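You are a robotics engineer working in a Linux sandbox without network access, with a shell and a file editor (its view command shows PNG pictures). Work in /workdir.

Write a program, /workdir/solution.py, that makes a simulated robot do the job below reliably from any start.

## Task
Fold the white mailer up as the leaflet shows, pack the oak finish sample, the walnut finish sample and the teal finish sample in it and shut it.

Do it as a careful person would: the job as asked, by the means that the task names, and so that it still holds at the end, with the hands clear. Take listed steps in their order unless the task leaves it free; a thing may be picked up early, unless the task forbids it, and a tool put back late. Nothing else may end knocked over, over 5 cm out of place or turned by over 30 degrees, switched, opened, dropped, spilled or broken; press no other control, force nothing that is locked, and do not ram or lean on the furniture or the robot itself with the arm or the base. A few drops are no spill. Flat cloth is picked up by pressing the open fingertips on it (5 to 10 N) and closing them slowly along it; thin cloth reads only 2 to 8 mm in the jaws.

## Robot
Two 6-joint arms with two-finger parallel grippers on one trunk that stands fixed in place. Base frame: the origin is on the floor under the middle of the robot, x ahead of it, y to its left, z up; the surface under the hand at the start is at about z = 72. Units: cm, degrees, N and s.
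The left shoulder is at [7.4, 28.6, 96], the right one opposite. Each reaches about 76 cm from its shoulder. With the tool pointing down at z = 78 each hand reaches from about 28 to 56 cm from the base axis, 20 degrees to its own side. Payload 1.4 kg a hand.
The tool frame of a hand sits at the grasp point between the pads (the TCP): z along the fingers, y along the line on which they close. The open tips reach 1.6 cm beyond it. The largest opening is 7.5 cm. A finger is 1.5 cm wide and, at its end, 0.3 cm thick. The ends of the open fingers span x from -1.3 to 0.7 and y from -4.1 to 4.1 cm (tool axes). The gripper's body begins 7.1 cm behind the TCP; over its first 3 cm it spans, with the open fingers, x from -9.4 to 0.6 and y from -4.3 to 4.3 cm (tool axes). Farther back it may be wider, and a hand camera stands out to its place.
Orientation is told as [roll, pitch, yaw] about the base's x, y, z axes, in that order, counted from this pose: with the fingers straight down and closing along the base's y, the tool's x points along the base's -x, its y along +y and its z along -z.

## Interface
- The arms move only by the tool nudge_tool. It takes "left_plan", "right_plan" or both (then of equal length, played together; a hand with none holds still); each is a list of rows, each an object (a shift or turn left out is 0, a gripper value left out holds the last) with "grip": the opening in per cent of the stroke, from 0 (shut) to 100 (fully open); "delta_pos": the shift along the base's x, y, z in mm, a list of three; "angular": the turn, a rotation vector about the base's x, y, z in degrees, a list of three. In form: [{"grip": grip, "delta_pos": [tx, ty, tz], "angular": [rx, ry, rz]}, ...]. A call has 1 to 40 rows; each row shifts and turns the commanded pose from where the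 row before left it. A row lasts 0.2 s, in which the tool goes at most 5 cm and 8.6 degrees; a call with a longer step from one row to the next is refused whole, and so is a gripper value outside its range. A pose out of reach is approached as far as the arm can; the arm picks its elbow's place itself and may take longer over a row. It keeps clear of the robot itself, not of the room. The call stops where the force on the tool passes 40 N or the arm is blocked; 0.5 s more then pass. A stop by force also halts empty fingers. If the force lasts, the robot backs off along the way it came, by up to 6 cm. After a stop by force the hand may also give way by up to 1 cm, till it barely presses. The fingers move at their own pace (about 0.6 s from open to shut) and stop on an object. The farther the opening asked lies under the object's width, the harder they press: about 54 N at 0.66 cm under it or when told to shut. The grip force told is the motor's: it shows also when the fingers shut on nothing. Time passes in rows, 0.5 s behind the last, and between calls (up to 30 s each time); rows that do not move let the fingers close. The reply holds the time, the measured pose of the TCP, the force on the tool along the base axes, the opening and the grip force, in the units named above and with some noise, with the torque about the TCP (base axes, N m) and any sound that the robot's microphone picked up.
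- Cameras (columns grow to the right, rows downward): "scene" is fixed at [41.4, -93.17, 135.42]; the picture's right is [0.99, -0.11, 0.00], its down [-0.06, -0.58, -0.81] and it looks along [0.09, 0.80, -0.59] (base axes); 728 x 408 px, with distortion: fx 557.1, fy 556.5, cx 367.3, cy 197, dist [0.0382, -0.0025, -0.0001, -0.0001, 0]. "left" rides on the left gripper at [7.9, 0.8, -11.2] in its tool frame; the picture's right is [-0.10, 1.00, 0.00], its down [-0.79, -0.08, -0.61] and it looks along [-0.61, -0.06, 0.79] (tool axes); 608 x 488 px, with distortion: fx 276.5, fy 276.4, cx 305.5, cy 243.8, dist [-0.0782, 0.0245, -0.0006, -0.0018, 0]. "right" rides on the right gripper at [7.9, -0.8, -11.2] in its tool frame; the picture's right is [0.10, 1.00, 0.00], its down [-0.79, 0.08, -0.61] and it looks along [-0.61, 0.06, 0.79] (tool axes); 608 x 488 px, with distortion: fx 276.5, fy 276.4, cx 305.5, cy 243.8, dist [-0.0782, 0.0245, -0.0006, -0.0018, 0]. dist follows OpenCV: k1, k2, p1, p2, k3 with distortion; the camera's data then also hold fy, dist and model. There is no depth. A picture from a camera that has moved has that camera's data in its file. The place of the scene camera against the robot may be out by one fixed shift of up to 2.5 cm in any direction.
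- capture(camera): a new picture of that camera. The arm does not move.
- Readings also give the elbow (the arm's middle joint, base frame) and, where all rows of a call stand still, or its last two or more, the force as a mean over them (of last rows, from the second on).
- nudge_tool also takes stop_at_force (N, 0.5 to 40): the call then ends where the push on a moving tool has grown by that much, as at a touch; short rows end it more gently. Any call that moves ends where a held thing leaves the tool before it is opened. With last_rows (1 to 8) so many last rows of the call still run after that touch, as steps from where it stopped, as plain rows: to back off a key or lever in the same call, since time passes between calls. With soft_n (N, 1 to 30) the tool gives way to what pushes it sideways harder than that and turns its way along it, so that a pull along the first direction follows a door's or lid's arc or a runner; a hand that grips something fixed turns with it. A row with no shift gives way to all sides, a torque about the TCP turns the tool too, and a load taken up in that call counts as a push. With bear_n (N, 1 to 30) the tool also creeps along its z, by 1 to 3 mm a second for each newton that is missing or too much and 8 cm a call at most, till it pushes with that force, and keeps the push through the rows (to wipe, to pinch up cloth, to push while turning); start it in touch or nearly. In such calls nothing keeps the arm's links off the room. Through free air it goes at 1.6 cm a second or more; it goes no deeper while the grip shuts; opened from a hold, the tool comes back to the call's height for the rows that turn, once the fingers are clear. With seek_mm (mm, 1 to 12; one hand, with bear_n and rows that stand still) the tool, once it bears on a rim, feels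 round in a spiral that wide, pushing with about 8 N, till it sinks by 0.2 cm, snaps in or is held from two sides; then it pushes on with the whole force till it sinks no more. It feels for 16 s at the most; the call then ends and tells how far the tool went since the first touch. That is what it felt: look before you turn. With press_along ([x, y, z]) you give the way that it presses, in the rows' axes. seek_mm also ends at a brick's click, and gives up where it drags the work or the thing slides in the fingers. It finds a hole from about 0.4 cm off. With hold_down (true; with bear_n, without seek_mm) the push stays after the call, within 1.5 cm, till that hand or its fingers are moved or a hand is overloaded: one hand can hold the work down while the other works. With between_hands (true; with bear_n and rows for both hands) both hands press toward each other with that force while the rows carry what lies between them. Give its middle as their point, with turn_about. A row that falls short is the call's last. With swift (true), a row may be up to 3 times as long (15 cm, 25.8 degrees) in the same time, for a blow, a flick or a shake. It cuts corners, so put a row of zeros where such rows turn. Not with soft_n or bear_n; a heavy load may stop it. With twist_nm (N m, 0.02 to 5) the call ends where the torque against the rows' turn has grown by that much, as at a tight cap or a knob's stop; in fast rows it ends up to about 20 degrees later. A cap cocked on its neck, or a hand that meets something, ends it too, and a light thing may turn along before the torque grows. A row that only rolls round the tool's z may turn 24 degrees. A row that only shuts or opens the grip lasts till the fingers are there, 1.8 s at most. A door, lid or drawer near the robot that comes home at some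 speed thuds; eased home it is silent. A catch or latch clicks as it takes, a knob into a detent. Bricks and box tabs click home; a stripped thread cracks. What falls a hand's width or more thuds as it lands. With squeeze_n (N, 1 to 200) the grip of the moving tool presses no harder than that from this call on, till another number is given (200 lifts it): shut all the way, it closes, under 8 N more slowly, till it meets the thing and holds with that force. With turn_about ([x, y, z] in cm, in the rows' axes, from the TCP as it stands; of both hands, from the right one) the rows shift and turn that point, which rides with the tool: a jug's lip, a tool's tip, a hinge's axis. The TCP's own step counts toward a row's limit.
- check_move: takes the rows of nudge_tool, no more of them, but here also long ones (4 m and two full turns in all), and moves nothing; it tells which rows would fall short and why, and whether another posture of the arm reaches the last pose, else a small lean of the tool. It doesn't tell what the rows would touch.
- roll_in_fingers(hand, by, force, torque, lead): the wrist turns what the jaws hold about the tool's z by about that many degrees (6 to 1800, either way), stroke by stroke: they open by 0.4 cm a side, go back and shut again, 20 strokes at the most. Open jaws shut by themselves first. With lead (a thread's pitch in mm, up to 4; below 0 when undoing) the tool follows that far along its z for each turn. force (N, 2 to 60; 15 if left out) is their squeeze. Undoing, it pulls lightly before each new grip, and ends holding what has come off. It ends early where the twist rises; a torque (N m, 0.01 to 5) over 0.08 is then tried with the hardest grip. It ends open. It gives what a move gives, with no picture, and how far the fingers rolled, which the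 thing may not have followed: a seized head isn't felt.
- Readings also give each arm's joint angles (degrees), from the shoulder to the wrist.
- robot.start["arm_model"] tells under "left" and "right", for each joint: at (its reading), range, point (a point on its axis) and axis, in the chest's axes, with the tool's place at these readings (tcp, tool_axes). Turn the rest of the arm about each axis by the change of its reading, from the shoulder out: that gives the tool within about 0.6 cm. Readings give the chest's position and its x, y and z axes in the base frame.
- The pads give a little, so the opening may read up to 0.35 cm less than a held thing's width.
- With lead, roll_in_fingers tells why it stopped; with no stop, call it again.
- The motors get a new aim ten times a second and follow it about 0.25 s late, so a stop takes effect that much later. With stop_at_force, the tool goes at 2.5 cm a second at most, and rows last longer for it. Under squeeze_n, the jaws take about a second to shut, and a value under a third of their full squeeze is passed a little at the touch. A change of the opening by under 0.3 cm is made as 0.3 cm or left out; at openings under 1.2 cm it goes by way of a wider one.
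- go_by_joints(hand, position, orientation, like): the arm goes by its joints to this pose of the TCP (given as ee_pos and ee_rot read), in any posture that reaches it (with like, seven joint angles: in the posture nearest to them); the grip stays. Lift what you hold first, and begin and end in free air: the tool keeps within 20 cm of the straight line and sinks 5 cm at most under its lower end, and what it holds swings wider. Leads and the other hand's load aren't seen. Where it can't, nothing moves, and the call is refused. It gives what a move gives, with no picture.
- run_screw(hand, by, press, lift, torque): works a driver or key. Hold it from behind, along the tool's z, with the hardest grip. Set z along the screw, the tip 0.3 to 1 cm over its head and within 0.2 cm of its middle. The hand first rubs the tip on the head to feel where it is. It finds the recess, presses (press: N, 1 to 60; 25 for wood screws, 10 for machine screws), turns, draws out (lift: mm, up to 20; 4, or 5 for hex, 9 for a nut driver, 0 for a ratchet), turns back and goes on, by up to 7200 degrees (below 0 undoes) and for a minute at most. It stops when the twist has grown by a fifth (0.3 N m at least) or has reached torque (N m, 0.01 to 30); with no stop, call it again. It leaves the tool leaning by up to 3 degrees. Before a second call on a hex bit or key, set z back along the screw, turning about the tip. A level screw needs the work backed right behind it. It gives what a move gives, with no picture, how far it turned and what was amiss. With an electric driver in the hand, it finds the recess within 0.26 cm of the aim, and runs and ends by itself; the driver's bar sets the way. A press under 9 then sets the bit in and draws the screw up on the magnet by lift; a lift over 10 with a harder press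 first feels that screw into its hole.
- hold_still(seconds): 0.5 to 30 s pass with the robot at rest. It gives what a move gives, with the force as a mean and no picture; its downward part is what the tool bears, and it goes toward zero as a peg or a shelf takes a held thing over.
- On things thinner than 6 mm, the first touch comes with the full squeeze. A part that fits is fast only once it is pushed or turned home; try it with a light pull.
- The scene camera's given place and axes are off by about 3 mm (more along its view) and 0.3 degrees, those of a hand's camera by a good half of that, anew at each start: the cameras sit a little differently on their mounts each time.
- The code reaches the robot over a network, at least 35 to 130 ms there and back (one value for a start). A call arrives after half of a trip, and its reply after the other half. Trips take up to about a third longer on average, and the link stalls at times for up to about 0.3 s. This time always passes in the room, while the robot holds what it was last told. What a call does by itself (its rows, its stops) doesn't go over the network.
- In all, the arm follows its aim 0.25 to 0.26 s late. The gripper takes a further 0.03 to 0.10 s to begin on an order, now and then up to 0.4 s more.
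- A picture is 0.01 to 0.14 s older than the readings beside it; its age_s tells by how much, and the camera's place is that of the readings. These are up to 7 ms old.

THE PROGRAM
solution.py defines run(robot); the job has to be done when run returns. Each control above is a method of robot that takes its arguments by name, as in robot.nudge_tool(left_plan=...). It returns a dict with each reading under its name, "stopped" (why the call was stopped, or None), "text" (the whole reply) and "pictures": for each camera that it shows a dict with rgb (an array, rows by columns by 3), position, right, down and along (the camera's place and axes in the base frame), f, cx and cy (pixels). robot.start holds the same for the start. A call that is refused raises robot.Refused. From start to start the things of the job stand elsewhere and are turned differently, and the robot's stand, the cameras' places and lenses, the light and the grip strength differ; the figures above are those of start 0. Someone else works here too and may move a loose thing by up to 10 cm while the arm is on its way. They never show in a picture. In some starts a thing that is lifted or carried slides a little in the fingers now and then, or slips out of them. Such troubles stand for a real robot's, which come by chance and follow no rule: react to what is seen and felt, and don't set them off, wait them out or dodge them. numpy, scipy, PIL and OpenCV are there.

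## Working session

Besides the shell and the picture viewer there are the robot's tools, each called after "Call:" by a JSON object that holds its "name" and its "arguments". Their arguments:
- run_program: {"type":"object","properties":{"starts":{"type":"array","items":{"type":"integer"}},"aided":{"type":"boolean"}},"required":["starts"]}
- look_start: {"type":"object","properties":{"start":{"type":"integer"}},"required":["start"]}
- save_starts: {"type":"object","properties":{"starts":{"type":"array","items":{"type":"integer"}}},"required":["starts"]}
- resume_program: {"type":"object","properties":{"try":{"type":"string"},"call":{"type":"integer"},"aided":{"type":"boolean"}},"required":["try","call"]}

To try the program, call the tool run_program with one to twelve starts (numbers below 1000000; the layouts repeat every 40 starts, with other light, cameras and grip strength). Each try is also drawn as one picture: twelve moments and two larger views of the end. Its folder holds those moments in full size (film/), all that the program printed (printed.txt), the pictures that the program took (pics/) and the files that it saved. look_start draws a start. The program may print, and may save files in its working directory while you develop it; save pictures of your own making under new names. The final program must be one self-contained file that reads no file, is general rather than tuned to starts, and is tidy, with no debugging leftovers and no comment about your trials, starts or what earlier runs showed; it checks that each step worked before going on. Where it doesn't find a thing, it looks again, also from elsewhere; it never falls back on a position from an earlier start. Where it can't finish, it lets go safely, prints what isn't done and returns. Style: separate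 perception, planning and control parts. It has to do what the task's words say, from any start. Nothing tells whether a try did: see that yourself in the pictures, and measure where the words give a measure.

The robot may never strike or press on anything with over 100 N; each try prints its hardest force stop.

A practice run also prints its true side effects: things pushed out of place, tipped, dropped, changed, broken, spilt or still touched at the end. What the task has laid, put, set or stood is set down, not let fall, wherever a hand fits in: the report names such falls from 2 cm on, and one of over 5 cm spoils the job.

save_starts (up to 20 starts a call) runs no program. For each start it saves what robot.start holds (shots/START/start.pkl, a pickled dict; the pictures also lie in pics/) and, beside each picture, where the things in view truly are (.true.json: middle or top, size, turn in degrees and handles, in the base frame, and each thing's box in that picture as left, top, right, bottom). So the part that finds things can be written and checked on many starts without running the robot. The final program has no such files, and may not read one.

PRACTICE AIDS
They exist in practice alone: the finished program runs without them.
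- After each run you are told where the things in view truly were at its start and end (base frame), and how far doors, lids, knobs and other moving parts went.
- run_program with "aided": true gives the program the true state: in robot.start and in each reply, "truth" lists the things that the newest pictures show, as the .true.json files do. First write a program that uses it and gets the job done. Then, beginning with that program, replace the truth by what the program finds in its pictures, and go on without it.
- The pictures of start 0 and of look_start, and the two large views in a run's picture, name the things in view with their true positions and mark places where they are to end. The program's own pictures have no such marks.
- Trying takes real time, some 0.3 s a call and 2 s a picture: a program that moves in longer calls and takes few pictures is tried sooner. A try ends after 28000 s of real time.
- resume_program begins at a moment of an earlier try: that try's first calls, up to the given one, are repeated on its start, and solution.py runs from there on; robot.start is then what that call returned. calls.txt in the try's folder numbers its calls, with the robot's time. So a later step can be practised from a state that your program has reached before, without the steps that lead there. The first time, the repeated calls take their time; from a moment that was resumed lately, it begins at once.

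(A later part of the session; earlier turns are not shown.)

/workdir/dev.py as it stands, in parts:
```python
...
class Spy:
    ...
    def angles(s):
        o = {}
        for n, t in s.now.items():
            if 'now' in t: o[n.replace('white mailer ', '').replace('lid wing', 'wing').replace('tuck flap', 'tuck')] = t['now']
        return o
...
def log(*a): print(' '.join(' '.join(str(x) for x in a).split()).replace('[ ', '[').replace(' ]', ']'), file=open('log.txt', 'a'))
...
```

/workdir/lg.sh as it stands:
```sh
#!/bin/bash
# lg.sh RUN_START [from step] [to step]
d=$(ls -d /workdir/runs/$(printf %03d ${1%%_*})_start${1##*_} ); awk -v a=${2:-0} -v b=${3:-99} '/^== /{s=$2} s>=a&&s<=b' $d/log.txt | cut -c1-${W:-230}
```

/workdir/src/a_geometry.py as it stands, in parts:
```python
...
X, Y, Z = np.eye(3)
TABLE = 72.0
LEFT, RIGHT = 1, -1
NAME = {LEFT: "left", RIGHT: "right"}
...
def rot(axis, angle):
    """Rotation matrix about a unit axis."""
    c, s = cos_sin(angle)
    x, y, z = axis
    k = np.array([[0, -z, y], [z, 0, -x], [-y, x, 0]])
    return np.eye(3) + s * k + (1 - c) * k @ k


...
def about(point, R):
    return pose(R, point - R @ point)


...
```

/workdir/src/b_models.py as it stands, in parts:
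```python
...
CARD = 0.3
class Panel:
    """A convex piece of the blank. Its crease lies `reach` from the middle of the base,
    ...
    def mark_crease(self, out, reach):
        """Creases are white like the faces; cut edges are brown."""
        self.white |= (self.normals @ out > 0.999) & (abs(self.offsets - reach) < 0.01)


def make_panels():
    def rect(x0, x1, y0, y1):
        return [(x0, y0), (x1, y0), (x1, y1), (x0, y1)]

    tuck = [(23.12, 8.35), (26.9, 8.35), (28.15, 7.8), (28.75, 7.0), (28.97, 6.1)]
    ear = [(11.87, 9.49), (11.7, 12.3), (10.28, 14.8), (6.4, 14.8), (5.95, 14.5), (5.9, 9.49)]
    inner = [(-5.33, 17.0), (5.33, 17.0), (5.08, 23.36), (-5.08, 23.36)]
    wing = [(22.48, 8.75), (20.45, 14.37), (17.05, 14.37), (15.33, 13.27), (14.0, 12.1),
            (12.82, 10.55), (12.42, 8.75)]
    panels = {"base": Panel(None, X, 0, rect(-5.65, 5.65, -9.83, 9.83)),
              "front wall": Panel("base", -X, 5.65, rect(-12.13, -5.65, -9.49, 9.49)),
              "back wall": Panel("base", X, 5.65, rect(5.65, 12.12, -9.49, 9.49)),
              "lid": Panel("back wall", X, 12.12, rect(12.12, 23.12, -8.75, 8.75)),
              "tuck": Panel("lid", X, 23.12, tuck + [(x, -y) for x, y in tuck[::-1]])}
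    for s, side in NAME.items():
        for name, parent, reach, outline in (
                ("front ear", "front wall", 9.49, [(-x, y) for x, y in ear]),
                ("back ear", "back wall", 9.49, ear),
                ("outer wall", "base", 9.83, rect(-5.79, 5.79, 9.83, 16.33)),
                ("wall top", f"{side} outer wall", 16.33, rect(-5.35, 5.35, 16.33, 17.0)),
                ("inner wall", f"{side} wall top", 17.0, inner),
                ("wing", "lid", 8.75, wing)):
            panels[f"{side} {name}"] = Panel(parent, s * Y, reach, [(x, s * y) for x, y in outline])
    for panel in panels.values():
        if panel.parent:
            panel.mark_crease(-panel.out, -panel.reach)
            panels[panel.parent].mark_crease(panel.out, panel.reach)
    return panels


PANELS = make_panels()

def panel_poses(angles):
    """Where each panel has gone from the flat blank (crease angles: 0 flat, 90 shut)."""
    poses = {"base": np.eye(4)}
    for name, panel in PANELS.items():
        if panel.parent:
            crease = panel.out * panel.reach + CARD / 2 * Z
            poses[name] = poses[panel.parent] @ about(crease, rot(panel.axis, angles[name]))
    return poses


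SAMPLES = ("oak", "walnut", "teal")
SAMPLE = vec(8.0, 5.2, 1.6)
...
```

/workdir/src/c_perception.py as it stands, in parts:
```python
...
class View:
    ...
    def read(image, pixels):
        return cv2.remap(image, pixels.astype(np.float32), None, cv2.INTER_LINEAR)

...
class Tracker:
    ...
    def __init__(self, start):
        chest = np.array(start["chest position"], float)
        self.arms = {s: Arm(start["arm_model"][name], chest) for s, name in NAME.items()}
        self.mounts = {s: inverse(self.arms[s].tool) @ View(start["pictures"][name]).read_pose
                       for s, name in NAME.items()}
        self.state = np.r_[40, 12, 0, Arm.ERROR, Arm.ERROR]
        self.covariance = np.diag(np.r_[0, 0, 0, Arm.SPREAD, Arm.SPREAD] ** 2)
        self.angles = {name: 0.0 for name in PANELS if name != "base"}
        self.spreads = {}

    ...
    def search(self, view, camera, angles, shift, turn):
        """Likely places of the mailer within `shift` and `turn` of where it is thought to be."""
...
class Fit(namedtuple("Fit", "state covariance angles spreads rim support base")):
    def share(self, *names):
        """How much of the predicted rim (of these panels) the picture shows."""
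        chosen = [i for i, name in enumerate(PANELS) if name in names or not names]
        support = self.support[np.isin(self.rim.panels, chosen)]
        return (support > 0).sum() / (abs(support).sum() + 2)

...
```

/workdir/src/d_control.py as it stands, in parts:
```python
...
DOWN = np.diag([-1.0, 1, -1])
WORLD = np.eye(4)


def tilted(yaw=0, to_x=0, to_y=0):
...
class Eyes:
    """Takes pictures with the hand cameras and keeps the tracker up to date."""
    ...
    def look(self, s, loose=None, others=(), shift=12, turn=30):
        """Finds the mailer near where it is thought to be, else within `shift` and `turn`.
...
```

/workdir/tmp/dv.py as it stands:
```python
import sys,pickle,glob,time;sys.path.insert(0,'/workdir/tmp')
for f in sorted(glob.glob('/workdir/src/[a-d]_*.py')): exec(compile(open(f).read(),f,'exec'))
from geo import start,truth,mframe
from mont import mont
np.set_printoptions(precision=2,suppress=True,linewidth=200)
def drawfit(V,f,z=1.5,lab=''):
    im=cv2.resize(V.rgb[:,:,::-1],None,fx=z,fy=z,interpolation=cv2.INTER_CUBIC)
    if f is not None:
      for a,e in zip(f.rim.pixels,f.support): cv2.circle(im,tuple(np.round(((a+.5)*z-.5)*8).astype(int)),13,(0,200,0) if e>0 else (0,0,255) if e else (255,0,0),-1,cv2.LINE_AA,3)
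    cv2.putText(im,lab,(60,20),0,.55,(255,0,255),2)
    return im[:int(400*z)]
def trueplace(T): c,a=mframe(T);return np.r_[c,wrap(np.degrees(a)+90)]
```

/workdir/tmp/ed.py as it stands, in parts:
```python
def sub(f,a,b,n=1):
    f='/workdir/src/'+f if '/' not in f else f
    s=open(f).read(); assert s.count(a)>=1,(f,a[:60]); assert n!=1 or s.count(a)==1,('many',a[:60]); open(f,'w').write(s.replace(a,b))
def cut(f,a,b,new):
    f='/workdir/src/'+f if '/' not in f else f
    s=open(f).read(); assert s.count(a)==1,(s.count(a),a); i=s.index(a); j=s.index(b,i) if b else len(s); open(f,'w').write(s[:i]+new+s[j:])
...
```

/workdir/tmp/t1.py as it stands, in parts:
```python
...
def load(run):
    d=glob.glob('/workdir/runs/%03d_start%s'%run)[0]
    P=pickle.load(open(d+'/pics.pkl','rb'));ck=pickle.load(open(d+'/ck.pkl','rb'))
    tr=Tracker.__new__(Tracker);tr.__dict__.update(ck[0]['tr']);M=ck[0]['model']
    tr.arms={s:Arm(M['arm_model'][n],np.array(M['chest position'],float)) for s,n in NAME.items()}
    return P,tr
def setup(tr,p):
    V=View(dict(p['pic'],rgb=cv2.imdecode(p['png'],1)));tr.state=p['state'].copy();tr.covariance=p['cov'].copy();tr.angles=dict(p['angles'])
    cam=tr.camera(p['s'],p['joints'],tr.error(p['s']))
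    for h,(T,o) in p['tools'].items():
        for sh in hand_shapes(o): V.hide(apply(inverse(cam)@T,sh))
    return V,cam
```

View /workdir/z.png

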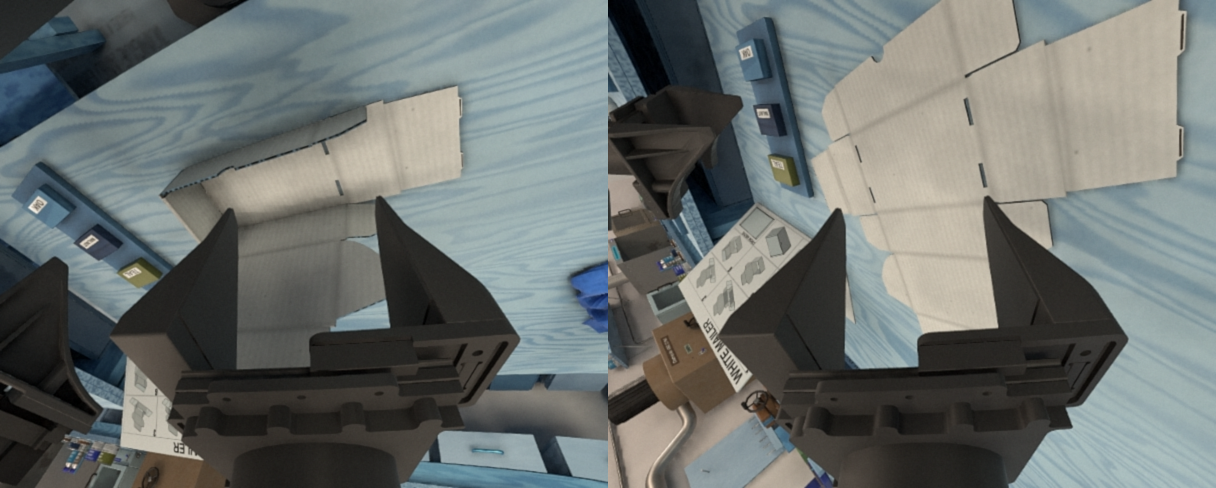

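```bash
cd /workdir
W=140 ./lg.sh 87_28 2 2 | grep -v 'withdraw\|let_go' | awk 'NR<=16 || /bw=|LOOK|==/' | head -48; W=200 ./lg.sh 87_13 17 17 | grep -E 'LOOK|SAMPLES' | head -6
```

```text
== 2 stand_back_wall call 72
104#73 stand_bac:1044 L[10.4 -0.2 8.9]l55 R[-9.8 -4. 8.]l10 o7.5
105#74 stand_bac:1045 L[10.3 -0.2 2.4]l55
108#75 stand_bac:1045 L[10.6 -0.1 0.7]l54
109#76 lift_edge:1074 R[-9.6 -4.3 2.2]l10 o7.5
110#77 lift_edge:1075 R[-9.6 -4.3 0.8]l11e[0.2 0. 0.9] o7.5
112#78 lift_edge:1076 R[-8.7 -4. 0.8]l10 o7.5 L[10.3 -0.1 0.7]l54
115#79 lift_edge:1078 R[-0.6 -4.4 12.9]l17e[3.3 -0.1 0.2] o7.5
116#80 lift_edge:1080 R[-4.6 -4. 13.]l9e[-0.6 0.3 0.5] o7.5 L[10.5 -0.1 0.7]l55
117#81 lift_edge:1083 R[-9.9 -4.3 12.5]l10 o7.5
118#82 lift_edge:1074 R[-9.8 -4.6 2.4]l10e[0. -0.3 0.5] o7.5
120#83 lift_edge:1075 R[-9.8 -4.4 0.8]l10e[0. -0.1 0.8] o7.5
122#84 lift_edge:1076 R[-8.7 -4.2 0.7]l10 o7.5 L[10.4 -0.2 0.7]l55
124#85 lift_edge:1078 R[-0.9 -4.4 12.9]l16e[3. -0.1 0.3] o7.5
126#86 lift_edge:1080 R[-4.5 -4.2 13.]l9e[-0.6 0.1 0.5] o7.5 L[10.5 -0.2 0.7]l55
126#87 lift_edge:1083 R[-9.8 -4.3 12.8]l10 o7.5
162#109 lift_edge:1078 R[-2.3 -4.4 12.3]l13e[1.6 -0. -0.4] o7.5 bw=46 fw=6 B[1.7 0.1 0.7] tilt47
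163#110 lift_edge:1080 R[-4.7 -4.2 13.2]l9e[-0.7 0.2 0.7] o7.5 L[10.5 -0.1 0.7]l55 bw=12 fw=1 B[0. 0. 0.7] tilt12
== 2 RECOVER call 111
LOOK 22 left share 0.70 score 76 [40.1 11. 73.8] B[-0.1 0.3 0.3] tilt12 fw 20/1 bw -1/? lid 1/?
LOOK 23 right share 0.73 score 101 [39.9 11.1 73.9] B[-0.1 0.1 0.2] tilt12 fw 24/1 bw -1/? lid 1/?
== 2 stand_back_wall call 123
204#128 lift_edge:1075 R[-9.6 -4.5 0.8]l11e[0.2 -0.1 0.9] o7.5 bw=6 tilt6
206#129 lift_edge:1076 R[-8.2 -4.2 0.9]l11 o7.5 L[10.4 -0.1 0.8]l54 bw=7 fw=3 tilt7
209#130 lift_edge:1078 R[-1.4 -4.3 12.2]l15e[2.5 0. -0.4] o7.5 bw=48 lid=2 B[1.8 0.1 0.] tilt50
210#131 lift_edge:1080 R[-4.8 -4.1 13.]l9e[-0.8 0.2 0.4] o7.5 L[10.5 -0.1 0.8]l55 bw=14 fw=1 lid=1 B[-0. 0.1 0.] tilt14
213#133 lift_edge:1074 R[-9.9 -4.3 2.4]l10 o7.5 bw=12 tilt12
214#134 lift_edge:1075 R[-9.8 -4.3 0.8]l11e[0. 0. 0.9] o7.5 bw=5 tilt5
216#135 lift_edge:1076 R[-8.2 -4.1 0.8]l11 o7.5 L[10.3 -0. 0.7]l55 bw=7 fw=3 tilt7
218#136 lift_edge:1078 R[-1.6 -4.4 12.4]l15e[2.3 -0. -0.3] o7.5 bw=49 B[1.7 0.1 0.] tilt50
220#137 lift_edge:1080 R[-4.8 -4. 12.9]l9e[-0.8 0.3 0.3] o7.5 L[10.5 -0. 0.7]l55 bw=15 fw=1 B[-0. 0.1 0.] tilt15
222#139 lift_edge:1074 R[-9.7 -4.4 2.4]l11 o7.5 bw=13 tilt13
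223#140 lift_edge:1075 R[-9.6 -4.5 0.8]l11e[0.2 -0.2 0.9] o7.5 bw=6 tilt6
225#141 lift_edge:1076 R[-8.1 -4.1 0.9]l12 o7.5 L[10.4 -0.1 0.7]l55 bw=8 fw=5 tilt8
228#142 lift_edge:1078 R[-0.8 -4.3 12.2]l16e[3. 0.1 -0.4] o7.5 bw=50 B[2. 0.1 0.] tilt52
229#143 lift_edge:1080 R[-4.9 -4. 13.2]l9e[-0.9 0.3 0.6] o7.5 L[10.4 -0.1 0.7]l55 bw=16 fw=1 B[-0. 0.1 0.] tilt17
232#145 lift_edge:1074 R[-9.8 -4.2 2.5]l11e[-0. 0.2 0.5] o7.5 bw=13 tilt13
233#146 lift_edge:1075 R[-9.7 -4.4 0.8]l11e[0.1 -0.1 0.9] o7.5 bw=6 tilt5
234#147 lift_edge:1076 R[-8.2 -4.2 0.9]l12 o7.5 L[10.4 -0.1 0.7]l55 bw=8 fw=2 tilt8
237#148 lift_edge:1078 R[-1.5 -4.2 12.4]l15e[2.4 0.1 -0.2] o7.5 bw=50 B[1.8 0.1 0.] tilt51
238#149 lift_edge:1080 R[-4.7 -4. 13.]l9e[-0.7 0.3 0.5] o7.5 L[10.4 -0.1 0.7]l55 bw=16 B[-0. 0.1 0.] tilt16
241#151 lift_edge:1074 R[-9.9 -4.3 2.5]l10 o7.5 bw=13 tilt13
242#152 lift_edge:1075 R[-9.9 -4.4 0.8]l11e[-0.1 -0. 0.8] o7.5 bw=5 tilt5
244#153 lift_edge:1076 R[-8.2 -4.2 1.]l11 o7.5 L[10.4 -0.1 0.7]l55 bw=7 tilt7
246#154 lift_edge:1078 R[-2. -4.1 12.4]l14e[1.9 0.3 -0.3] o7.5 bw=48 fw=4 B[1.7 0.1 0.2] tilt49
248#155 lift_edge:1080 R[-4.9 -3.9 12.7]l9e[-0.9 0.4 0.2] o7.5 L[10.5 -0.1 0.7]l55 bw=15 fw=1 B[-0.1 0.1 0.2] tilt15
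250#157 lift_edge:1074 R[-9.8 -4.2 2.4]l11 o7.5 bw=13 tilt13
251#158 lift_edge:1075 R[-9.7 -4.3 0.8]l11e[0.1 0. 0.9] o7.5 bw=5 tilt5
SAMPLES 31 w[0.1 -0. 100.9] t[8.9 1.7 100.7]
LOOK 32 left share 0.86 score 94 [41.6 7. -0.3] B[0.2 0.1 -0.1] lid -4/-1
LOOK 33 left share 0.88 score 95 [41.6 6.9 -0.3] B[0.2 0.1 -0.1] lid -4/-1
SAMPLES 34
LOOK 35 left share 0.94 score 121 [41.6 6.9 -0.4] B[0.3 0.2 0.] lid -3/? tuck 0/0 lw 92/92 rw -0/0
LOOK 36 right share 0.91 score 107 [41.6 6.9 -0.4] B[0.3 0.1 0.] lid -2/? tuck 0/0 lw 97/92 rw -0/0
```

```bash
cd /workdir && cat > tmp/q5.py <<'E'
import glob,re
for d in sorted(glob.glob('runs/08[4-9]_start*')+glob.glob('runs/07[2-9]_start*')):
    try: L=open(d+'/log.txt').read().split('\n')
    except Exception: continue
    E=[l for l in L if 'lift_edge' in l]
    for i in range(0,min(len(E),6*3),6):
        if i+4>=len(E): break
        g=lambda l: re.search(r'R(\[[^\]]*\])(l\d+)?',l).group(0)
        ok=re.search(r'bw=\d+',E[i+3]+E[i+4])
        print(d[5:],i//6,g(E[i+1]),g(E[i+2]),re.sub(r'.*lift_edge:\d+ ','',E[i+3])[:75],'OK' if ok else '--')
        if ok: break
E
python tmp/q5.py
```

```text
072_start21 0 R[-9.7 -4.3 0.6] R[-8.5 -4.2 0.7] R[-4.2 -4.3 12.2] e[-0.3 0. -0.5] o7.5 bw=38 fw=7 B[1.2 0.1 0.6] tilt38 OK
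084_start11 0 R[-9.5 -4.3 0.7]l11 R[-8.5 -4. 0.7]l11 R[-4.2 -4.1 12.3]l9 o7.5 bw=38 fw=7 B[1.4 -0. 0.3] tilt38 OK
084_start2 0 R[-9.7 -4.3 0.8]l11 R[-8.7 -4.1 0.7]l10 R[-0.5 -4.5 12.7]l17e[3.4 -0.2 0.] o7.5 bw=4 tilt4 OK
084_start33 0 R[-9.6 -4. 0.9]l11 R[-8.8 -3.6 0.8]l10 R[-4.7 -3.7 12.]l9e[-0.8 0.6 -0.6] o7.5 bw=36 fw=7 B[1.2 -0. 0.5] tilt37 OK
084_start5 0 R[-9.7 -4.2 0.6]l10 R[-8.4 -4.1 0.7]l10 R[-4. -4.1 12.2]l10 o7.5 bw=38 fw=7 B[1.3 0.1 0.3] tilt38 OK
086_start11 0 R[-9.5 -4.3 0.6]l10 R[-8.6 -3.9 0.5]l10 R[-4.4 -4. 12.1]l9e[-0.5 0.3 -0.5] o7.5 bw=37 fw=7 B[1.3 0. 0.5] tilt38 OK
086_start5 0 R[-9.5 -4.3 0.7]l11 R[-8.5 -4.2 0.6]l11 R[-4.2 -4.2 12.1]l10e[-0.3 0.1 -0.6] o7.5 bw=37 fw=7 B[1.2 0. -0.] tilt38 OK
087_start0 0 R[-9.8 -4.3 0.7]l11 R[-8.8 -4.1 0.6]l10 R[-4.3 -4.1 12.2]l9e[-0.5 0.2 -0.4] o7.5 bw=38 fw=7 B[1.3 -0. 0.4] tilt38 OK
087_start11 0 R[-9.7 -4.3 0.6]l10 R[-8.5 -4. 0.6]l10 R[-4.3 -4. 12.1]l9e[-0.4 0.3 -0.5] o7.5 bw=37 fw=7 B[1.3 -0.1 0.3] tilt38 OK
087_start13 0 R[-9.5 -4.4 0.7]l11 R[-8.7 -4.2 0.6]l10 R[-4.4 -4.3 12.]l9e[-0.5 0.1 -0.6] o7.5 bw=37 fw=7 B[1.3 0.1 0.] tilt38 OK
087_start17 0 R[-9.5 -4.4 0.6]l11 R[-8.4 -4.3 0.6]l11 R[-4.1 -4.4 12.1]l10e[-0.2 -0.1 -0.6] o7.5 bw=37 fw=7 B[1.4 0. 0.4] tilt38 OK
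087_start28 0 R[-9.6 -4.3 0.8]l11 R[-8.7 -4. 0.8]l10 R[-0.6 -4.4 12.9]l17e[3.3 -0.1 0.2] o7.5 --
087_start28 1 R[-9.8 -4.4 0.8]l10 R[-8.7 -4.2 0.7]l10 R[-0.9 -4.4 12.9]l16e[3. -0.1 0.3] o7.5 --
087_start28 2 R[-9.7 -4.4 0.8]l11 R[-8.8 -4.1 0.8]l10 R[-0.1 -4.4 12.8]l18e[3.8 -0.1 0.1] o7.5 --
087_start33 0 R[-9.4 -4.1 0.9]l11 R[-8.7 -3.9 0.8]l9 R[-0.4 -4.6 12.9]l17e[3.5 -0.3 0.2] o7.5 bw=3 tilt3 OK
087_start5 0 R[-9.6 -4.3 0.6]l11 R[-8.4 -4.2 0.7]l11 R[-4.1 -4.3 12.1]l10e[-0.3 -0. -0.5] o7.5 bw=38 fw=7 B[1.3 0.1 0.2] tilt38 OK
087_start7 0 R[-9.8 -4.4 0.7]l11 R[-8.7 -4. 0.6]l10 R[-4.5 -4. 12.1]l9e[-0.6 0.3 -0.5] o7.5 bw=37 fw=7 B[1.3 -0. -0.1] tilt38 OK
```

```bash
cd /workdir && python - <<'E'
import pickle,cv2,numpy as np
P=pickle.load(open('/workdir/runs/087_start13/pics.pkl','rb'))
Q=pickle.load(open('/workdir/runs/087_start17/pics.pkl','rb'))
q=[p for p in Q if 'plane' in p and p['s']==1]
ims=[cv2.imdecode(p['png'],1)[60:330,120:480,::-1] for p in [P[30],P[34]]+q[1:3]]
cv2.imwrite('/workdir/tmp/a.png',cv2.resize(np.vstack([np.hstack(ims[:2]),np.hstack(ims[2:])]),None,fx=1.4,fy=1.4))
print([ (n,t['centre']) for n,t in P[34]['truth'].items() if 'sample' in n or n=='white mailer'])
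E
rm -f z.png; cp tmp/a.png z.png
```

```text
[('white mailer', [41.5, 6.9, 72.1]), ('oak finish sample', [41.8, 5.7, 73.1]), ('walnut finish sample', [41.8, 5.6, 74.7]), ('teal finish sample', [51.0, -20.2, 74.2]), ('sample board', [42.2, -21.9, 72.7])]
```

View /workdir/z.png

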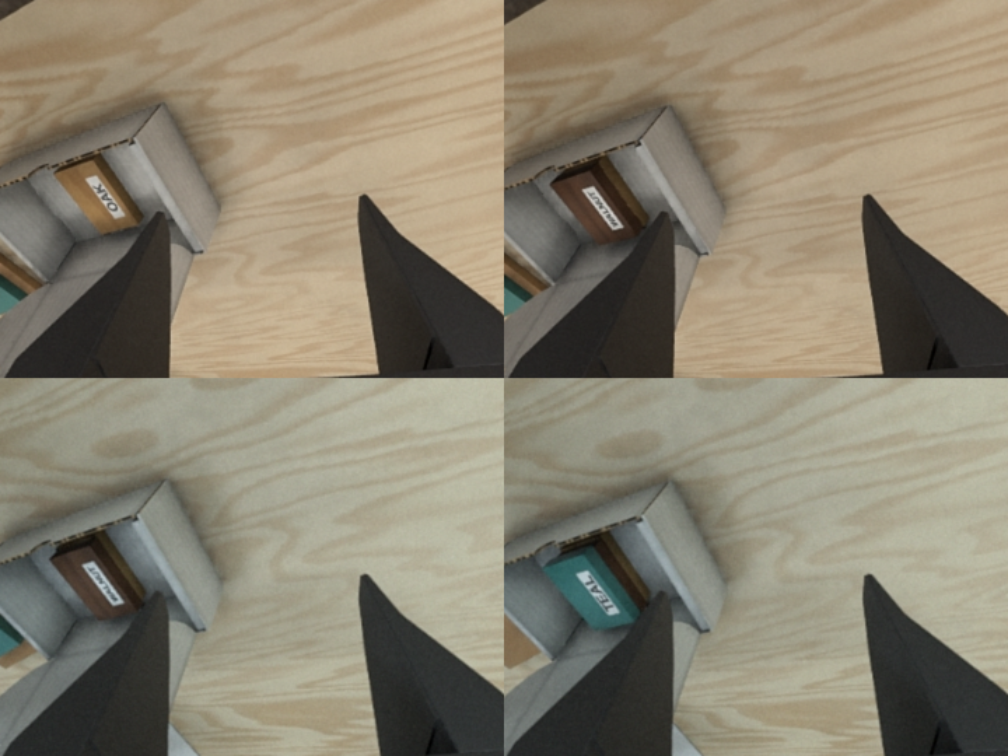

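```bash
cd /workdir && W=130 ./lg.sh 87_0 2 3 | grep -A32 'stand_bac:1057' | head -34; echo; W=130 ./lg.sh 87_17 3 3 | head -14; cat tmp/ed.py; sed -n 1,60p off.py
```

```text
92#59 stand_bac:1057 L[0.7 -0.2 0.4]l23 fw=13 B[0.5 -0.1 1.]
== 3 fold_front_wall call 59
LOOK 16 right share 0.94 score 29 [40.9 11.3 78.2] B[0.2 -0. -0.3] bw 61/62 fw 10/13
94#61 fold_fron:1106 R[-10.5 -2.9 2.8]l39e[-0.5 0.6 -0.1] fw=35
95#62 fold_fron:1106 R[-8.4 -2.9 4.7]l37e[0.8 0.6 1.1] fw=61
96#63 fold_fron:1106 R[-6.7 -2.9 5.4]l32e[0.2 0.6 0.7] fw=79
96#64 fold_fron:1106 R[-5.1 -3. 5.4]l33e[0.3 0.5 0.9] fw=96
98#65 fold_fron:1106 R[-4.3 -3.1 4.2]l34 fw=109
98#66 fold_fron:1106 R[-3.7 -3.2 3.8]l35e[-0.5 0.3 0.1] fw=117
99#67 fold_fron:1106 R[-2.8 -3.2 3.3]l37 fw=131
100#68 fold_fron:1106 R[-2.5 -3.2 3.]l37e[-0.8 0.3 -0.1] fw=136 lfe=-2 rfe=-2
101#69 fold_fron:1106 R[-2.4 -3.2 3.]l36e[-1. 0.3 -0.3] lfe=-4 rfe=-4
102#70 fold_fron:1106 R[-2.4 -3.1 2.8]l36e[-1.2 0.4 -0.6] fw=138
122#72 fold_fron:1108 R[-15.2 -1.9 16.6]l10 o7.5 fw=82 lfe=-1 rfe=-1
LOOK 17 right share 0.88 score 83 [41. 11.6 78.6] B[0. -0. -0.1] bw 57/62 fw 53/82
!! TROUBLE the front wall stands at 53 degrees
== 3 RECOVER call 73
126#74 withdraw:932 R[-15.7 -10. 17.2]l10 o7.5
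128#75 withdraw:933 R[-7.3 -12. 18.7]l23 o7.5
130#76 let_go:1210 L[0.1 -0.1 0.3]l23
132#77 let_go:1211 L[-0.7 -0.1 1.]l25e[-1. 0.1 0.6] o3.0 B[0.4 -0.1 0.4]
133#78 let_go:1212 L[2. -0. 6.3]l23 o3.0
135#79 withdraw:932 L[-5. 10. 26.9]l23 o3.0
139#80 withdraw:933 L[-7. 12.1 18.9]l10 o7.5
LOOK 18 left share 0.88 score 133 [41.3 11.9 78.8] B[0.1 0.1 0.2] fw 82/82 bw 62/? lid 0/?
LOOK 19 right share 0.93 score 216 [41.2 11.9 78.8] B[0.1 0. 0.2] fw 82/82 bw 60/? lid 0/?
== 2 stand_back_wall call 82
== 3 fold_front_wall call 82

== 3 fold_front_wall call 85
LOOK 21 right share 0.85 score 25 [40.8 11.5 80.] B[0.6 -0.3 -0.2] bw 62/62 fw 10/13
137#87 fold_fron:1106 R[-10.3 -3.2 2.7]l40 fw=33
138#88 fold_fron:1106 R[-8.1 -3.1 4.9]l37e[1.1 0.4 1.2] fw=61
139#89 fold_fron:1106 R[-6.4 -3.3 5.4]l32e[0.2 0.2 0.6] fw=78
140#90 fold_fron:1106 R[-4.7 -3.2 5.5]l33e[0.4 0.3 0.9] fw=95
141#91 fold_fron:1106 R[-3.8 -3.4 4.4]l35e[0.2 0.1 0.5] fw=108
141#92 fold_fron:1106 R[-4.1 -3.1 2.7]l35e[-1. 0.4 -0.6] fw=111
142#93 fold_fron:1106 R[-3.5 -3.1 2.4]l34e[-1.8 0.4 -1.] fw=125
143#94 fold_fron:1106 R[-3.1 -3.1 2.1]l33e[-2.4 0.4 -1.6] fw=135
164#96 fold_fron:1108 R[-15.1 -1.9 16.7]l10 o7.5 fw=80
LOOK 22 right share 0.95 score 138 [41.3 12. 80.3] B[0.2 0. 0.1] bw 59/62 fw 80/80
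def sub(f,a,b,n=1):
    f='/workdir/src/'+f if '/' not in f else f
    s=open(f).read(); assert s.count(a)>=1,(f,a[:60]); assert n!=1 or s.count(a)==1,('many',a[:60]); open(f,'w').write(s.replace(a,b))
def cut(f,a,b,new):
    f='/workdir/src/'+f if '/' not in f else f
    s=open(f).read(); assert s.count(a)==1,(s.count(a),a); i=s.index(a); j=s.index(b,i) if b else len(s); open(f,'w').write(s[:i]+new+s[j:])
C,D,P,J,G='c_perception.py','d_control.py','e_plan.py','f_job.py','g_run.py'
"""offline check: off.py START [-v] [seed]"""
import sys,pickle,numpy as np,os,glob
sys.path.insert(0,'/workdir/tmp')
import model as M; from geo import truth,start,mframe
from scipy.spatial.transform import Rotation as Rot
PLAT=dict(p=M.box((-20,15),(-36,36),(79,85.3)))
VERB='-v' in sys.argv;CARDS='-c' in sys.argv
class Fake:
    class Refused(Exception): pass
    def __init__(s,n,seed):
        st=start(n);s.start=st;s.T=truth(n);s.t=0;s.seed=seed;s.out=[];s.hist=[]
        s.P={h:M.H(M.rmat(st[h+'_ee_rot']),st[h+'_ee_pos']) for h in M.KIN}; s.q={h:np.delete(st[h+'_joint angles'],2) for h in M.KIN}; s.o={h:7.5 for h in M.KIN}
    def attach(s,job,g):
        s.job=job;s.g=g;tr=job.tracker;c,a=mframe(s.T);p=np.r_[c,g['wrap'](np.degrees(a)+90)]
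        if s.seed: tr.state[3:]+=np.random.default_rng(s.seed).normal(size=36)*np.tile(g['Arm'].SPREAD,2)
        ex=tr.expect
        def expect(*a): ex(*a);tr.state[:3]=p;tr.expect=ex
        tr.expect=expect
        def samples(h,plane,span):
            if span==10: return {k:np.zeros(3) for k in g['SAMPLES']}
            return {k:np.r_[np.array(s.T[k+' finish sample']['centre'][:2])-plane[:2,3],s.T[k+' finish sample']['yaw']] for k in g['SAMPLES']}
        job.eyes.samples=samples
        aim=g['Arm'].aim;s.miss=s.lean=0
        def aim0(arm,goal,force,point,joints,error):
            c,j=aim(arm,goal,force*0,point,joints,error);T=arm.true_tool(j+arm.sag(j),error)
            s.miss=max(s.miss,np.linalg.norm(g['apply'](T@g['inverse'](goal),point)-point));s.lean=max(s.lean,np.linalg.norm(g['turn_vector'](T[:3,:3]@goal[:3,:3].T)));return c,j
        g['Arm'].aim=aim0
    def reply(s):
        r=dict(t=round(s.t,1),stopped=None,text='',pictures={})
        for h in M.KIN:
            r.update({h+'_ee_pos':s.P[h][:3,3].copy(),h+'_ee_rot':Rot.from_matrix(s.P[h][:3,:3]@M.R0).as_euler('xyz',degrees=True),h+'_opening':s.o[h],h+'_joint angles':np.insert(s.q[h],2,0)})
        w=s.g['caller']() or ''
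        if w.startswith(('pick','pack')): r['right_opening']=max(5.2,s.o['right'])
        if w.startswith('hold_side'): r['left_opening']=r['right_opening']=.9
        if w.startswith('press_hom'): r['text']='click'
        return r
    def hold_still(s,seconds): s.t+=seconds;return s.reply()
    def nudge_tool(s,left_plan=None,right_plan=None,**kw):
        pl={h:p for h,p in (('left',left_plan),('right',right_plan)) if p}; n=len(next(iter(pl.values()))); s.t+=0.2*n+0.6;g=s.g;tr=s.job.tracker
        cl=(99,'','');pc=(99,'');err=0;low=(99,'');lim={h:99 for h in pl};cards={};S_={'left':1,'right':-1}
        PP=g['panel_poses'](tr.angles);ob={k:M.ap(g['on_table'](tr.place)@PP[k],[[x,y,z] for x,y in P.outline for z in(0,.3)]) for k,P in g['PANELS'].items()}
        ob.update({k:M.ap(g['on_table'](v),M.box((-4,4),(-2.6,2.6),(0,3))) for k,v in s.job.samples.items() if k not in s.job.packed})
        for i in range(n):
            for h,p in pl.items():
                r=p[i];T=s.P[h];T[:3,3]+=np.array(r.get('delta_pos',[0,0,0]))/10;T[:3,:3]=Rot.from_rotvec(r.get('angular',[0,0,0]),degrees=True).as_matrix()@T[:3,:3]
                if 'grip' in r: s.o[h]=r['grip']*0.075
                s.q[h],e=M.KIN[h].ik(T,s.q[h]);err=max(err,e);lim[h]=min(lim[h],np.abs(s.q[h][:,None]-M.KIN[h].lim).min())
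            if i%2==0 or i==n-1:
                S={h:M.arm_shapes(h,s.q[h],s.o[h]) for h in M.KIN}
                cl=min(cl,M.clearance(S['left'],S['right'],skip=()))
                for h in pl:
                    pc=min(pc,M.clearance({k:v for k,v in S[h].items() if k not in('upper','elbow')},PLAT,skip=())[:2])
                    pc=min(pc,(min(v[:,0].min() for k,v in S[h].items() if k in('cam','rod','motor','m5','rail'))-11,'x11'))
                    arm=tr.arms[S_[h]];Tt=arm.true_tool(s.q[h]+arm.sag(s.q[h]),tr.error(S_[h]));hs={k:M.ap(Tt,v) for k,v in M.hand_shapes(s.o[h]).items()}
                    low=min(low,min((v[:,2].min()-72,k) for k,v in hs.items() if k not in('f1','f2')))
                    if CARDS:
                        for k,v in ob.items():
                            d=M.clearance(hs,{k:v},skip=())
                            if d[0]<.6: key=h[0]+'.'+(k if ' ' not in k else ''.join(w[0] for w in k.split()))+('' if d[1] in('f1','f2') else ':'+d[1]);cards[key]=min(cards.get(key,9),d[0])
        bad=err>0.1 or s.miss>.3 or cl[0]<2.5 or pc[0]<2 or low[0]<0.5
```

```bash
cd /workdir && cat > tmp/q6.py <<'E'
import glob,re,sys
n=0
for pat in sys.argv[1:]:
  for d in sorted(glob.glob(f'runs/{int(pat):03d}_start*')):
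    for l in open(d+'/log.txt'):
        if not l.startswith('LOOK'): continue
        n+=1
        bad=[m for m in re.findall(r'(\w+) (-?\d+)/(-?\d+)',l) if abs(int(m[1])-int(m[2]))>6]
        b=re.search(r'B\[([^\]]*)\]',l); b=[float(x) for x in b.group(1).split()] if b else [0,0,0]
        if bad or 'FAILED' in l or abs(b[0])>.7 or abs(b[1])>.7 or abs(b[2])>2: print(d[5:],' '.join(l.split()[1:7]),b,*['%s %s/%s'%m for m in bad])
print(n,'looks')
E
python tmp/q6.py 84 86 87 | cut -c1-150; cat tmp/t1.py | head -30
```

```text
084_start11 24 left FAILED [40.4 11.3 73.7] [0.1, -0.2, -0.0]
084_start11 30 left share 0.90 score 166 [0.1, 0.1, 0.3] rbe 90/74
084_start11 34 left share 0.87 score 150 [0.0, -0.0, -0.2] rbe 90/74
084_start2 21 left FAILED [39.9 11.4 73.7] [0.3, -0.2, -0.1]
084_start33 17 left FAILED [40.3 11.2 75.2] [0.5, -0.1, -0.3]
084_start33 18 right share 0.98 score 118 [0.0, -0.1, 0.4] fw 102/82
084_start33 19 right share 0.99 score 145 [0.0, -0.0, 0.2] fw 102/82
084_start33 26 left share 0.96 score 125 [0.1, -0.1, 0.1] rfe 18/90 rwt 70/81 riw 108/98
084_start33 27 right share 0.94 score 115 [0.1, 0.0, 0.3] lfe 22/90 rwt 71/81 riw 109/98
084_start33 28 right share 0.94 score 97 [0.2, 0.0, 0.5] lfe 22/90 rwt 71/81
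084_start33 29 left share 0.96 score 124 [0.2, -0.1, 0.4] rfe 21/90 rwt 70/83 riw 108/97
084_start33 30 right share 0.95 score 106 [0.2, 0.0, 0.6] rwt 71/83 riw 108/97
084_start33 31 right share 0.94 score 86 [0.1, 0.2, 0.6] rwt 71/83
084_start5 15 left FAILED [40.2 11.1 76.6] [0.4, -0.2, -0.8]
084_start5 22 left share 0.88 score 118 [0.1, -0.1, -0.2] rbe 90/74
084_start5 23 right share 0.91 score 156 [0.0, 0.0, 0.0] lbe 51/88
084_start5 24 right share 0.95 score 116 [0.1, -0.0, -0.0] lbe 51/90
084_start5 26 left share 0.92 score 131 [0.1, -0.1, 0.2] lbe 50/90 rbe 90/74
084_start5 27 right share 0.91 score 157 [0.0, -0.1, 0.2] lbe 50/90
084_start5 28 right share 0.96 score 120 [0.2, -0.1, -0.5] lbe 50/90
086_start11 18 right FAILED [39.9 16.4 29.2] [-0.0, -0.0, 0.1]
087_start0 17 right share 0.88 score 83 [0.0, -0.0, -0.1] fw 53/82
087_start11 29 right share 0.81 score 75 [0.2, -0.1, -0.2] rbe 16/63 bw 77/51 lbe -24/-9
087_start11 30 right share 0.88 score 91 [0.1, -0.1, 0.3] rbe -18/72 bw 75/33 lbe -24/-3
087_start11 31 right share 0.86 score 87 [0.1, -0.1, 0.2] rbe -18/74 bw 82/23 lbe -24/-2
087_start11 32 left share 0.63 score 35 [-2.3, -0.7, 1.4] fw 69/76 rbe -18/73 lbe -24/-5
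087_start11 33 right FAILED [41.1 21.5 -0.2] [-2.3, -0.7, 1.4] fw 69/76 rbe -18/73 lbe -24/-5
087_start11 34 right FAILED [39.5 20. 0.] [0.0, -0.1, 0.6] bw 96/28 fw 89/79 lbe -24/-1 rbe -18/73
087_start17 47 left share 0.65 score 31 [0.2, 0.2, 0.1] lid 83/32 tuck 95/57
087_start17 48 left share 0.95 score 130 [0.0, 0.1, -0.1] rw 13/94
087_start17 49 right share 0.95 score 132 [-0.0, 0.1, 0.1] lw 12/93
087_start17 50 right share 0.85 score 97 [-0.0, 0.3, 0.4] lw 12/93
087_start28 22 left share 0.70 score 76 [-0.1, 0.3, 0.3] fw 20/1
087_start28 23 right share 0.73 score 101 [-0.1, 0.1, 0.2] fw 24/1
087_start33 18 left share 0.63 score 50 [-1.3, 0.5, 1.0]
087_start33 19 right share 0.68 score 78 [-1.0, 0.2, 0.7] fw 26/1
405 looks
exec(open('/workdir/tmp/dv.py').read())
def load(run):
    d=glob.glob('/workdir/runs/%03d_start%s'%run)[0]
    P=pickle.load(open(d+'/pics.pkl','rb'));ck=pickle.load(open(d+'/ck.pkl','rb'))
    tr=Tracker.__new__(Tracker);tr.__dict__.update(ck[0]['tr']);M=ck[0]['model']
    tr.arms={s:Arm(M['arm_model'][n],np.array(M['chest position'],float)) for s,n in NAME.items()}
    return P,tr
def setup(tr,p):
    V=View(dict(p['pic'],rgb=cv2.imdecode(p['png'],1)));tr.state=p['state'].copy();tr.covariance=p['cov'].copy();tr.angles=dict(p['angles'])
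    cam=tr.camera(p['s'],p['joints'],tr.error(p['s']))
    for h,(T,o) in p['tools'].items():
        for sh in hand_shapes(o): V.hide(apply(inverse(cam)@T,sh))
    return V,cam
```

```bash
cd /workdir && cat > tmp/e.py <<'E'
exec(open('/workdir/tmp/ed.py').read())
B='b_models.py'
sub(B,'''panels = {"base": Panel(None, X, 0, rect(-5.65, 5.65, -9.83, 9.83)),''','''panels = {"base": Panel(None, -X, -5.65, rect(-5.65, 5.65, -9.83, 9.83)),''')
sub(B,'''"back wall": Panel("base", X, 5.65''','''"back wall": Panel(None, X, 5.65''')
sub(B,'''        if panel.parent:
            panel.mark_crease(-panel.out, -panel.reach)
''','''        panel.mark_crease(-panel.out, -panel.reach)
        if panel.parent:
''')
cut(B,'def panel_poses','SAMPLES =','''def panel_poses(angles):
    """Where each panel has gone from the flat blank (crease angles: 0 flat, 90 shut).
    The base and the back wall both turn about the crease between them, against the table."""
    poses = {}
    for name, panel in PANELS.items():
        crease = panel.out * panel.reach + CARD / 2 * Z
        poses[name] = poses.get(panel.parent, WORLD) @ about(crease, rot(panel.axis, angles[name]))
    return poses


''')
sub(D,'WORLD = np.eye(4)\n','')
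sub('a_geometry.py','TABLE = 72.0\n','WORLD = np.eye(4)\nTABLE = 72.0\n')
sub(C,'''{name: 0.0 for name in PANELS if name != "base"}''','''dict.fromkeys(PANELS, 0.0)''')
E
python tmp/e.py; cat tmp/dv.py | head -12; cat > tmp/t5.py <<'E'
exec(open('/workdir/tmp/t1.py').read())
def relook(run,i,loose=None,others=None,verbose=True):
    P,tr=load(run);p=P[i];p['angles'].setdefault('base',0.);V,cam=setup(tr,p)
    E=Eyes(None,tr,None);E.picture=lambda s:(V,p['joints'],cam)
    fit0=tr.fit
    def fit(s,v,j,place,angles,loose):
        f=fit0(s,v,j,place,angles,loose)
        if verbose and f: print('   from',{short(k):round(angles[k]) for k in loose},'->',{short(k):round(f.angles[k]) for k in loose},'%.2f %d'%(f.share(),f.score))
        return f
    tr.fit=fit
    a,kw=p['args'];kw=dict(kw)
    if others is not None: a=();kw['others']=others
    f=E.look(p['s'],loose or p['loose'],*a,**kw)
    print(run,i,'FAILED' if not f else {short(k):'%.0f/%.0f'%(tr.angles[k],p['true_angles'].get(k,np.nan)) for k in loose or p['loose']});return P,tr,V,f
def short(n): return n if ' ' not in n else ''.join(w[0] for w in n.split())
if __name__=='__main__':
    relook((87,0),17)
    for i in (29,30): relook((87,11),i,{'back wall':8,'right back ear':10,'right front ear':10,'front wall':2,'lid':2,'right wing':3})
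    for r,i in (((87,28),22),((87,28),23),((87,33),18),((87,33),19)): relook(r,i,{'base':8,'front wall':3},[{'base':12,'front wall':0}])
E
python build.py final && python tmp/t5.py
```

```text
import sys,pickle,glob,time;sys.path.insert(0,'/workdir/tmp')
for f in sorted(glob.glob('/workdir/src/[a-d]_*.py')): exec(compile(open(f).read(),f,'exec'))
from geo import start,truth,mframe
from mont import mont
np.set_printoptions(precision=2,suppress=True,linewidth=200)
def drawfit(V,f,z=1.5,lab=''):
    im=cv2.resize(V.rgb[:,:,::-1],None,fx=z,fy=z,interpolation=cv2.INTER_CUBIC)
    if f is not None:
      for a,e in zip(f.rim.pixels,f.support): cv2.circle(im,tuple(np.round(((a+.5)*z-.5)*8).astype(int)),13,(0,200,0) if e>0 else (0,0,255) if e else (255,0,0),-1,cv2.LINE_AA,3)
    cv2.putText(im,lab,(60,20),0,.55,(255,0,255),2)
    return im[:int(400*z)]
def trueplace(T): c,a=mframe(T);return np.r_[c,wrap(np.degrees(a)+90)]
   from {'bw': 61, 'fw': 83} -> {'bw': 59, 'fw': 82} 0.75 73
   from {'bw': 0, 'fw': 0} -> {'bw': 5, 'fw': 0} 0.48 -3
   from {'bw': 69, 'fw': 82} -> {'bw': 61, 'fw': 82} 0.75 73
   from {'bw': 59, 'fw': 51} -> {'bw': 57, 'fw': 53} 0.88 83
(87, 0) 17 {'bw': '57/62', 'fw': '53/82'}
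   from {'bw': 82, 'rbe': 87, 'rfe': 87, 'fw': 88, 'lid': -1, 'rw': 0} -> {'bw': 81, 'rbe': 84, 'rfe': 87, 'fw': 88, 'lid': -1, 'rw': 0} 0.72 64
   from {'bw': 42, 'rbe': 84, 'rfe': 87, 'fw': 88, 'lid': -1, 'rw': 0} -> {'bw': 49, 'rbe': 63, 'rfe': 87, 'fw': 89, 'lid': -1, 'rw': 0} 0.94 116
(87, 11) 29 {'bw': '49/51', 'rbe': '63/63', 'rfe': '87/88', 'fw': '89/89', 'lid': '-1/nan', 'rw': '0/nan'}
   from {'bw': 77, 'rbe': 90, 'rfe': 87, 'fw': 89, 'lid': -1, 'rw': 0} -> {'bw': 75, 'rbe': 85, 'rfe': 87, 'fw': 88, 'lid': -1, 'rw': 0} 0.79 85
   from {'bw': 75, 'rbe': -18, 'rfe': 87, 'fw': 88, 'lid': -1, 'rw': 0} -> {'bw': 75, 'rbe': -18, 'rfe': 87, 'fw': 88, 'lid': -1, 'rw': 0} 0.88 91
(87, 11) 30 {'bw': '75/33', 'rbe': '85/72', 'rfe': '87/88', 'fw': '88/88', 'lid': '-1/nan', 'rw': '-0/nan'}
   from {'base': 0, 'fw': 0} -> {'base': 12, 'fw': 1} 0.97 176
   from {'base': 12, 'fw': 0} -> {'base': 12, 'fw': 1} 0.97 176
(87, 28) 22 {'base': '12/nan', 'fw': '1/1'}
   from {'base': 0, 'fw': 20} -> {'base': 11, 'fw': 4} 0.98 212
   from {'base': 12, 'fw': 0} -> {'base': 12, 'fw': 1} 0.98 208
(87, 28) 23 {'base': '11/nan', 'fw': '4/1'}
   from {'base': 0, 'fw': 0} -> {'base': 17, 'fw': 0} 0.97 153
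   from {'base': 12, 'fw': 0} -> {'base': 17, 'fw': 0} 0.97 153
(87, 33) 18 {'base': '17/nan', 'fw': '0/1'}
   from {'base': 0, 'fw': 2} -> {'base': 15, 'fw': 0} 0.93 165
   from {'base': 12, 'fw': 0} -> {'base': 15, 'fw': 0} 0.95 169
(87, 33) 19 {'base': '15/nan', 'fw': '0/1'}
```

```bash
cd /workdir && cat > tmp/t6.py <<'E'
exec(open('/workdir/tmp/t5.py').read().replace("__name__=='__main__'","0"))
P,tr,V,f=relook((87,0),17,{'back wall':7,'front wall':7},[],False);a=drawfit(V,f,1.1)
P,tr,V,f=relook((87,0),17,None,None,False);b=drawfit(V,f,1.1)
cv2.imwrite('/workdir/z.png',np.hstack([a,b]))
E
rm -f z.png; python tmp/t6.py
```

```text
(87, 0) 17 {'bw': '59/62', 'fw': '82/82'}
(87, 0) 17 {'bw': '57/62', 'fw': '53/82'}
```

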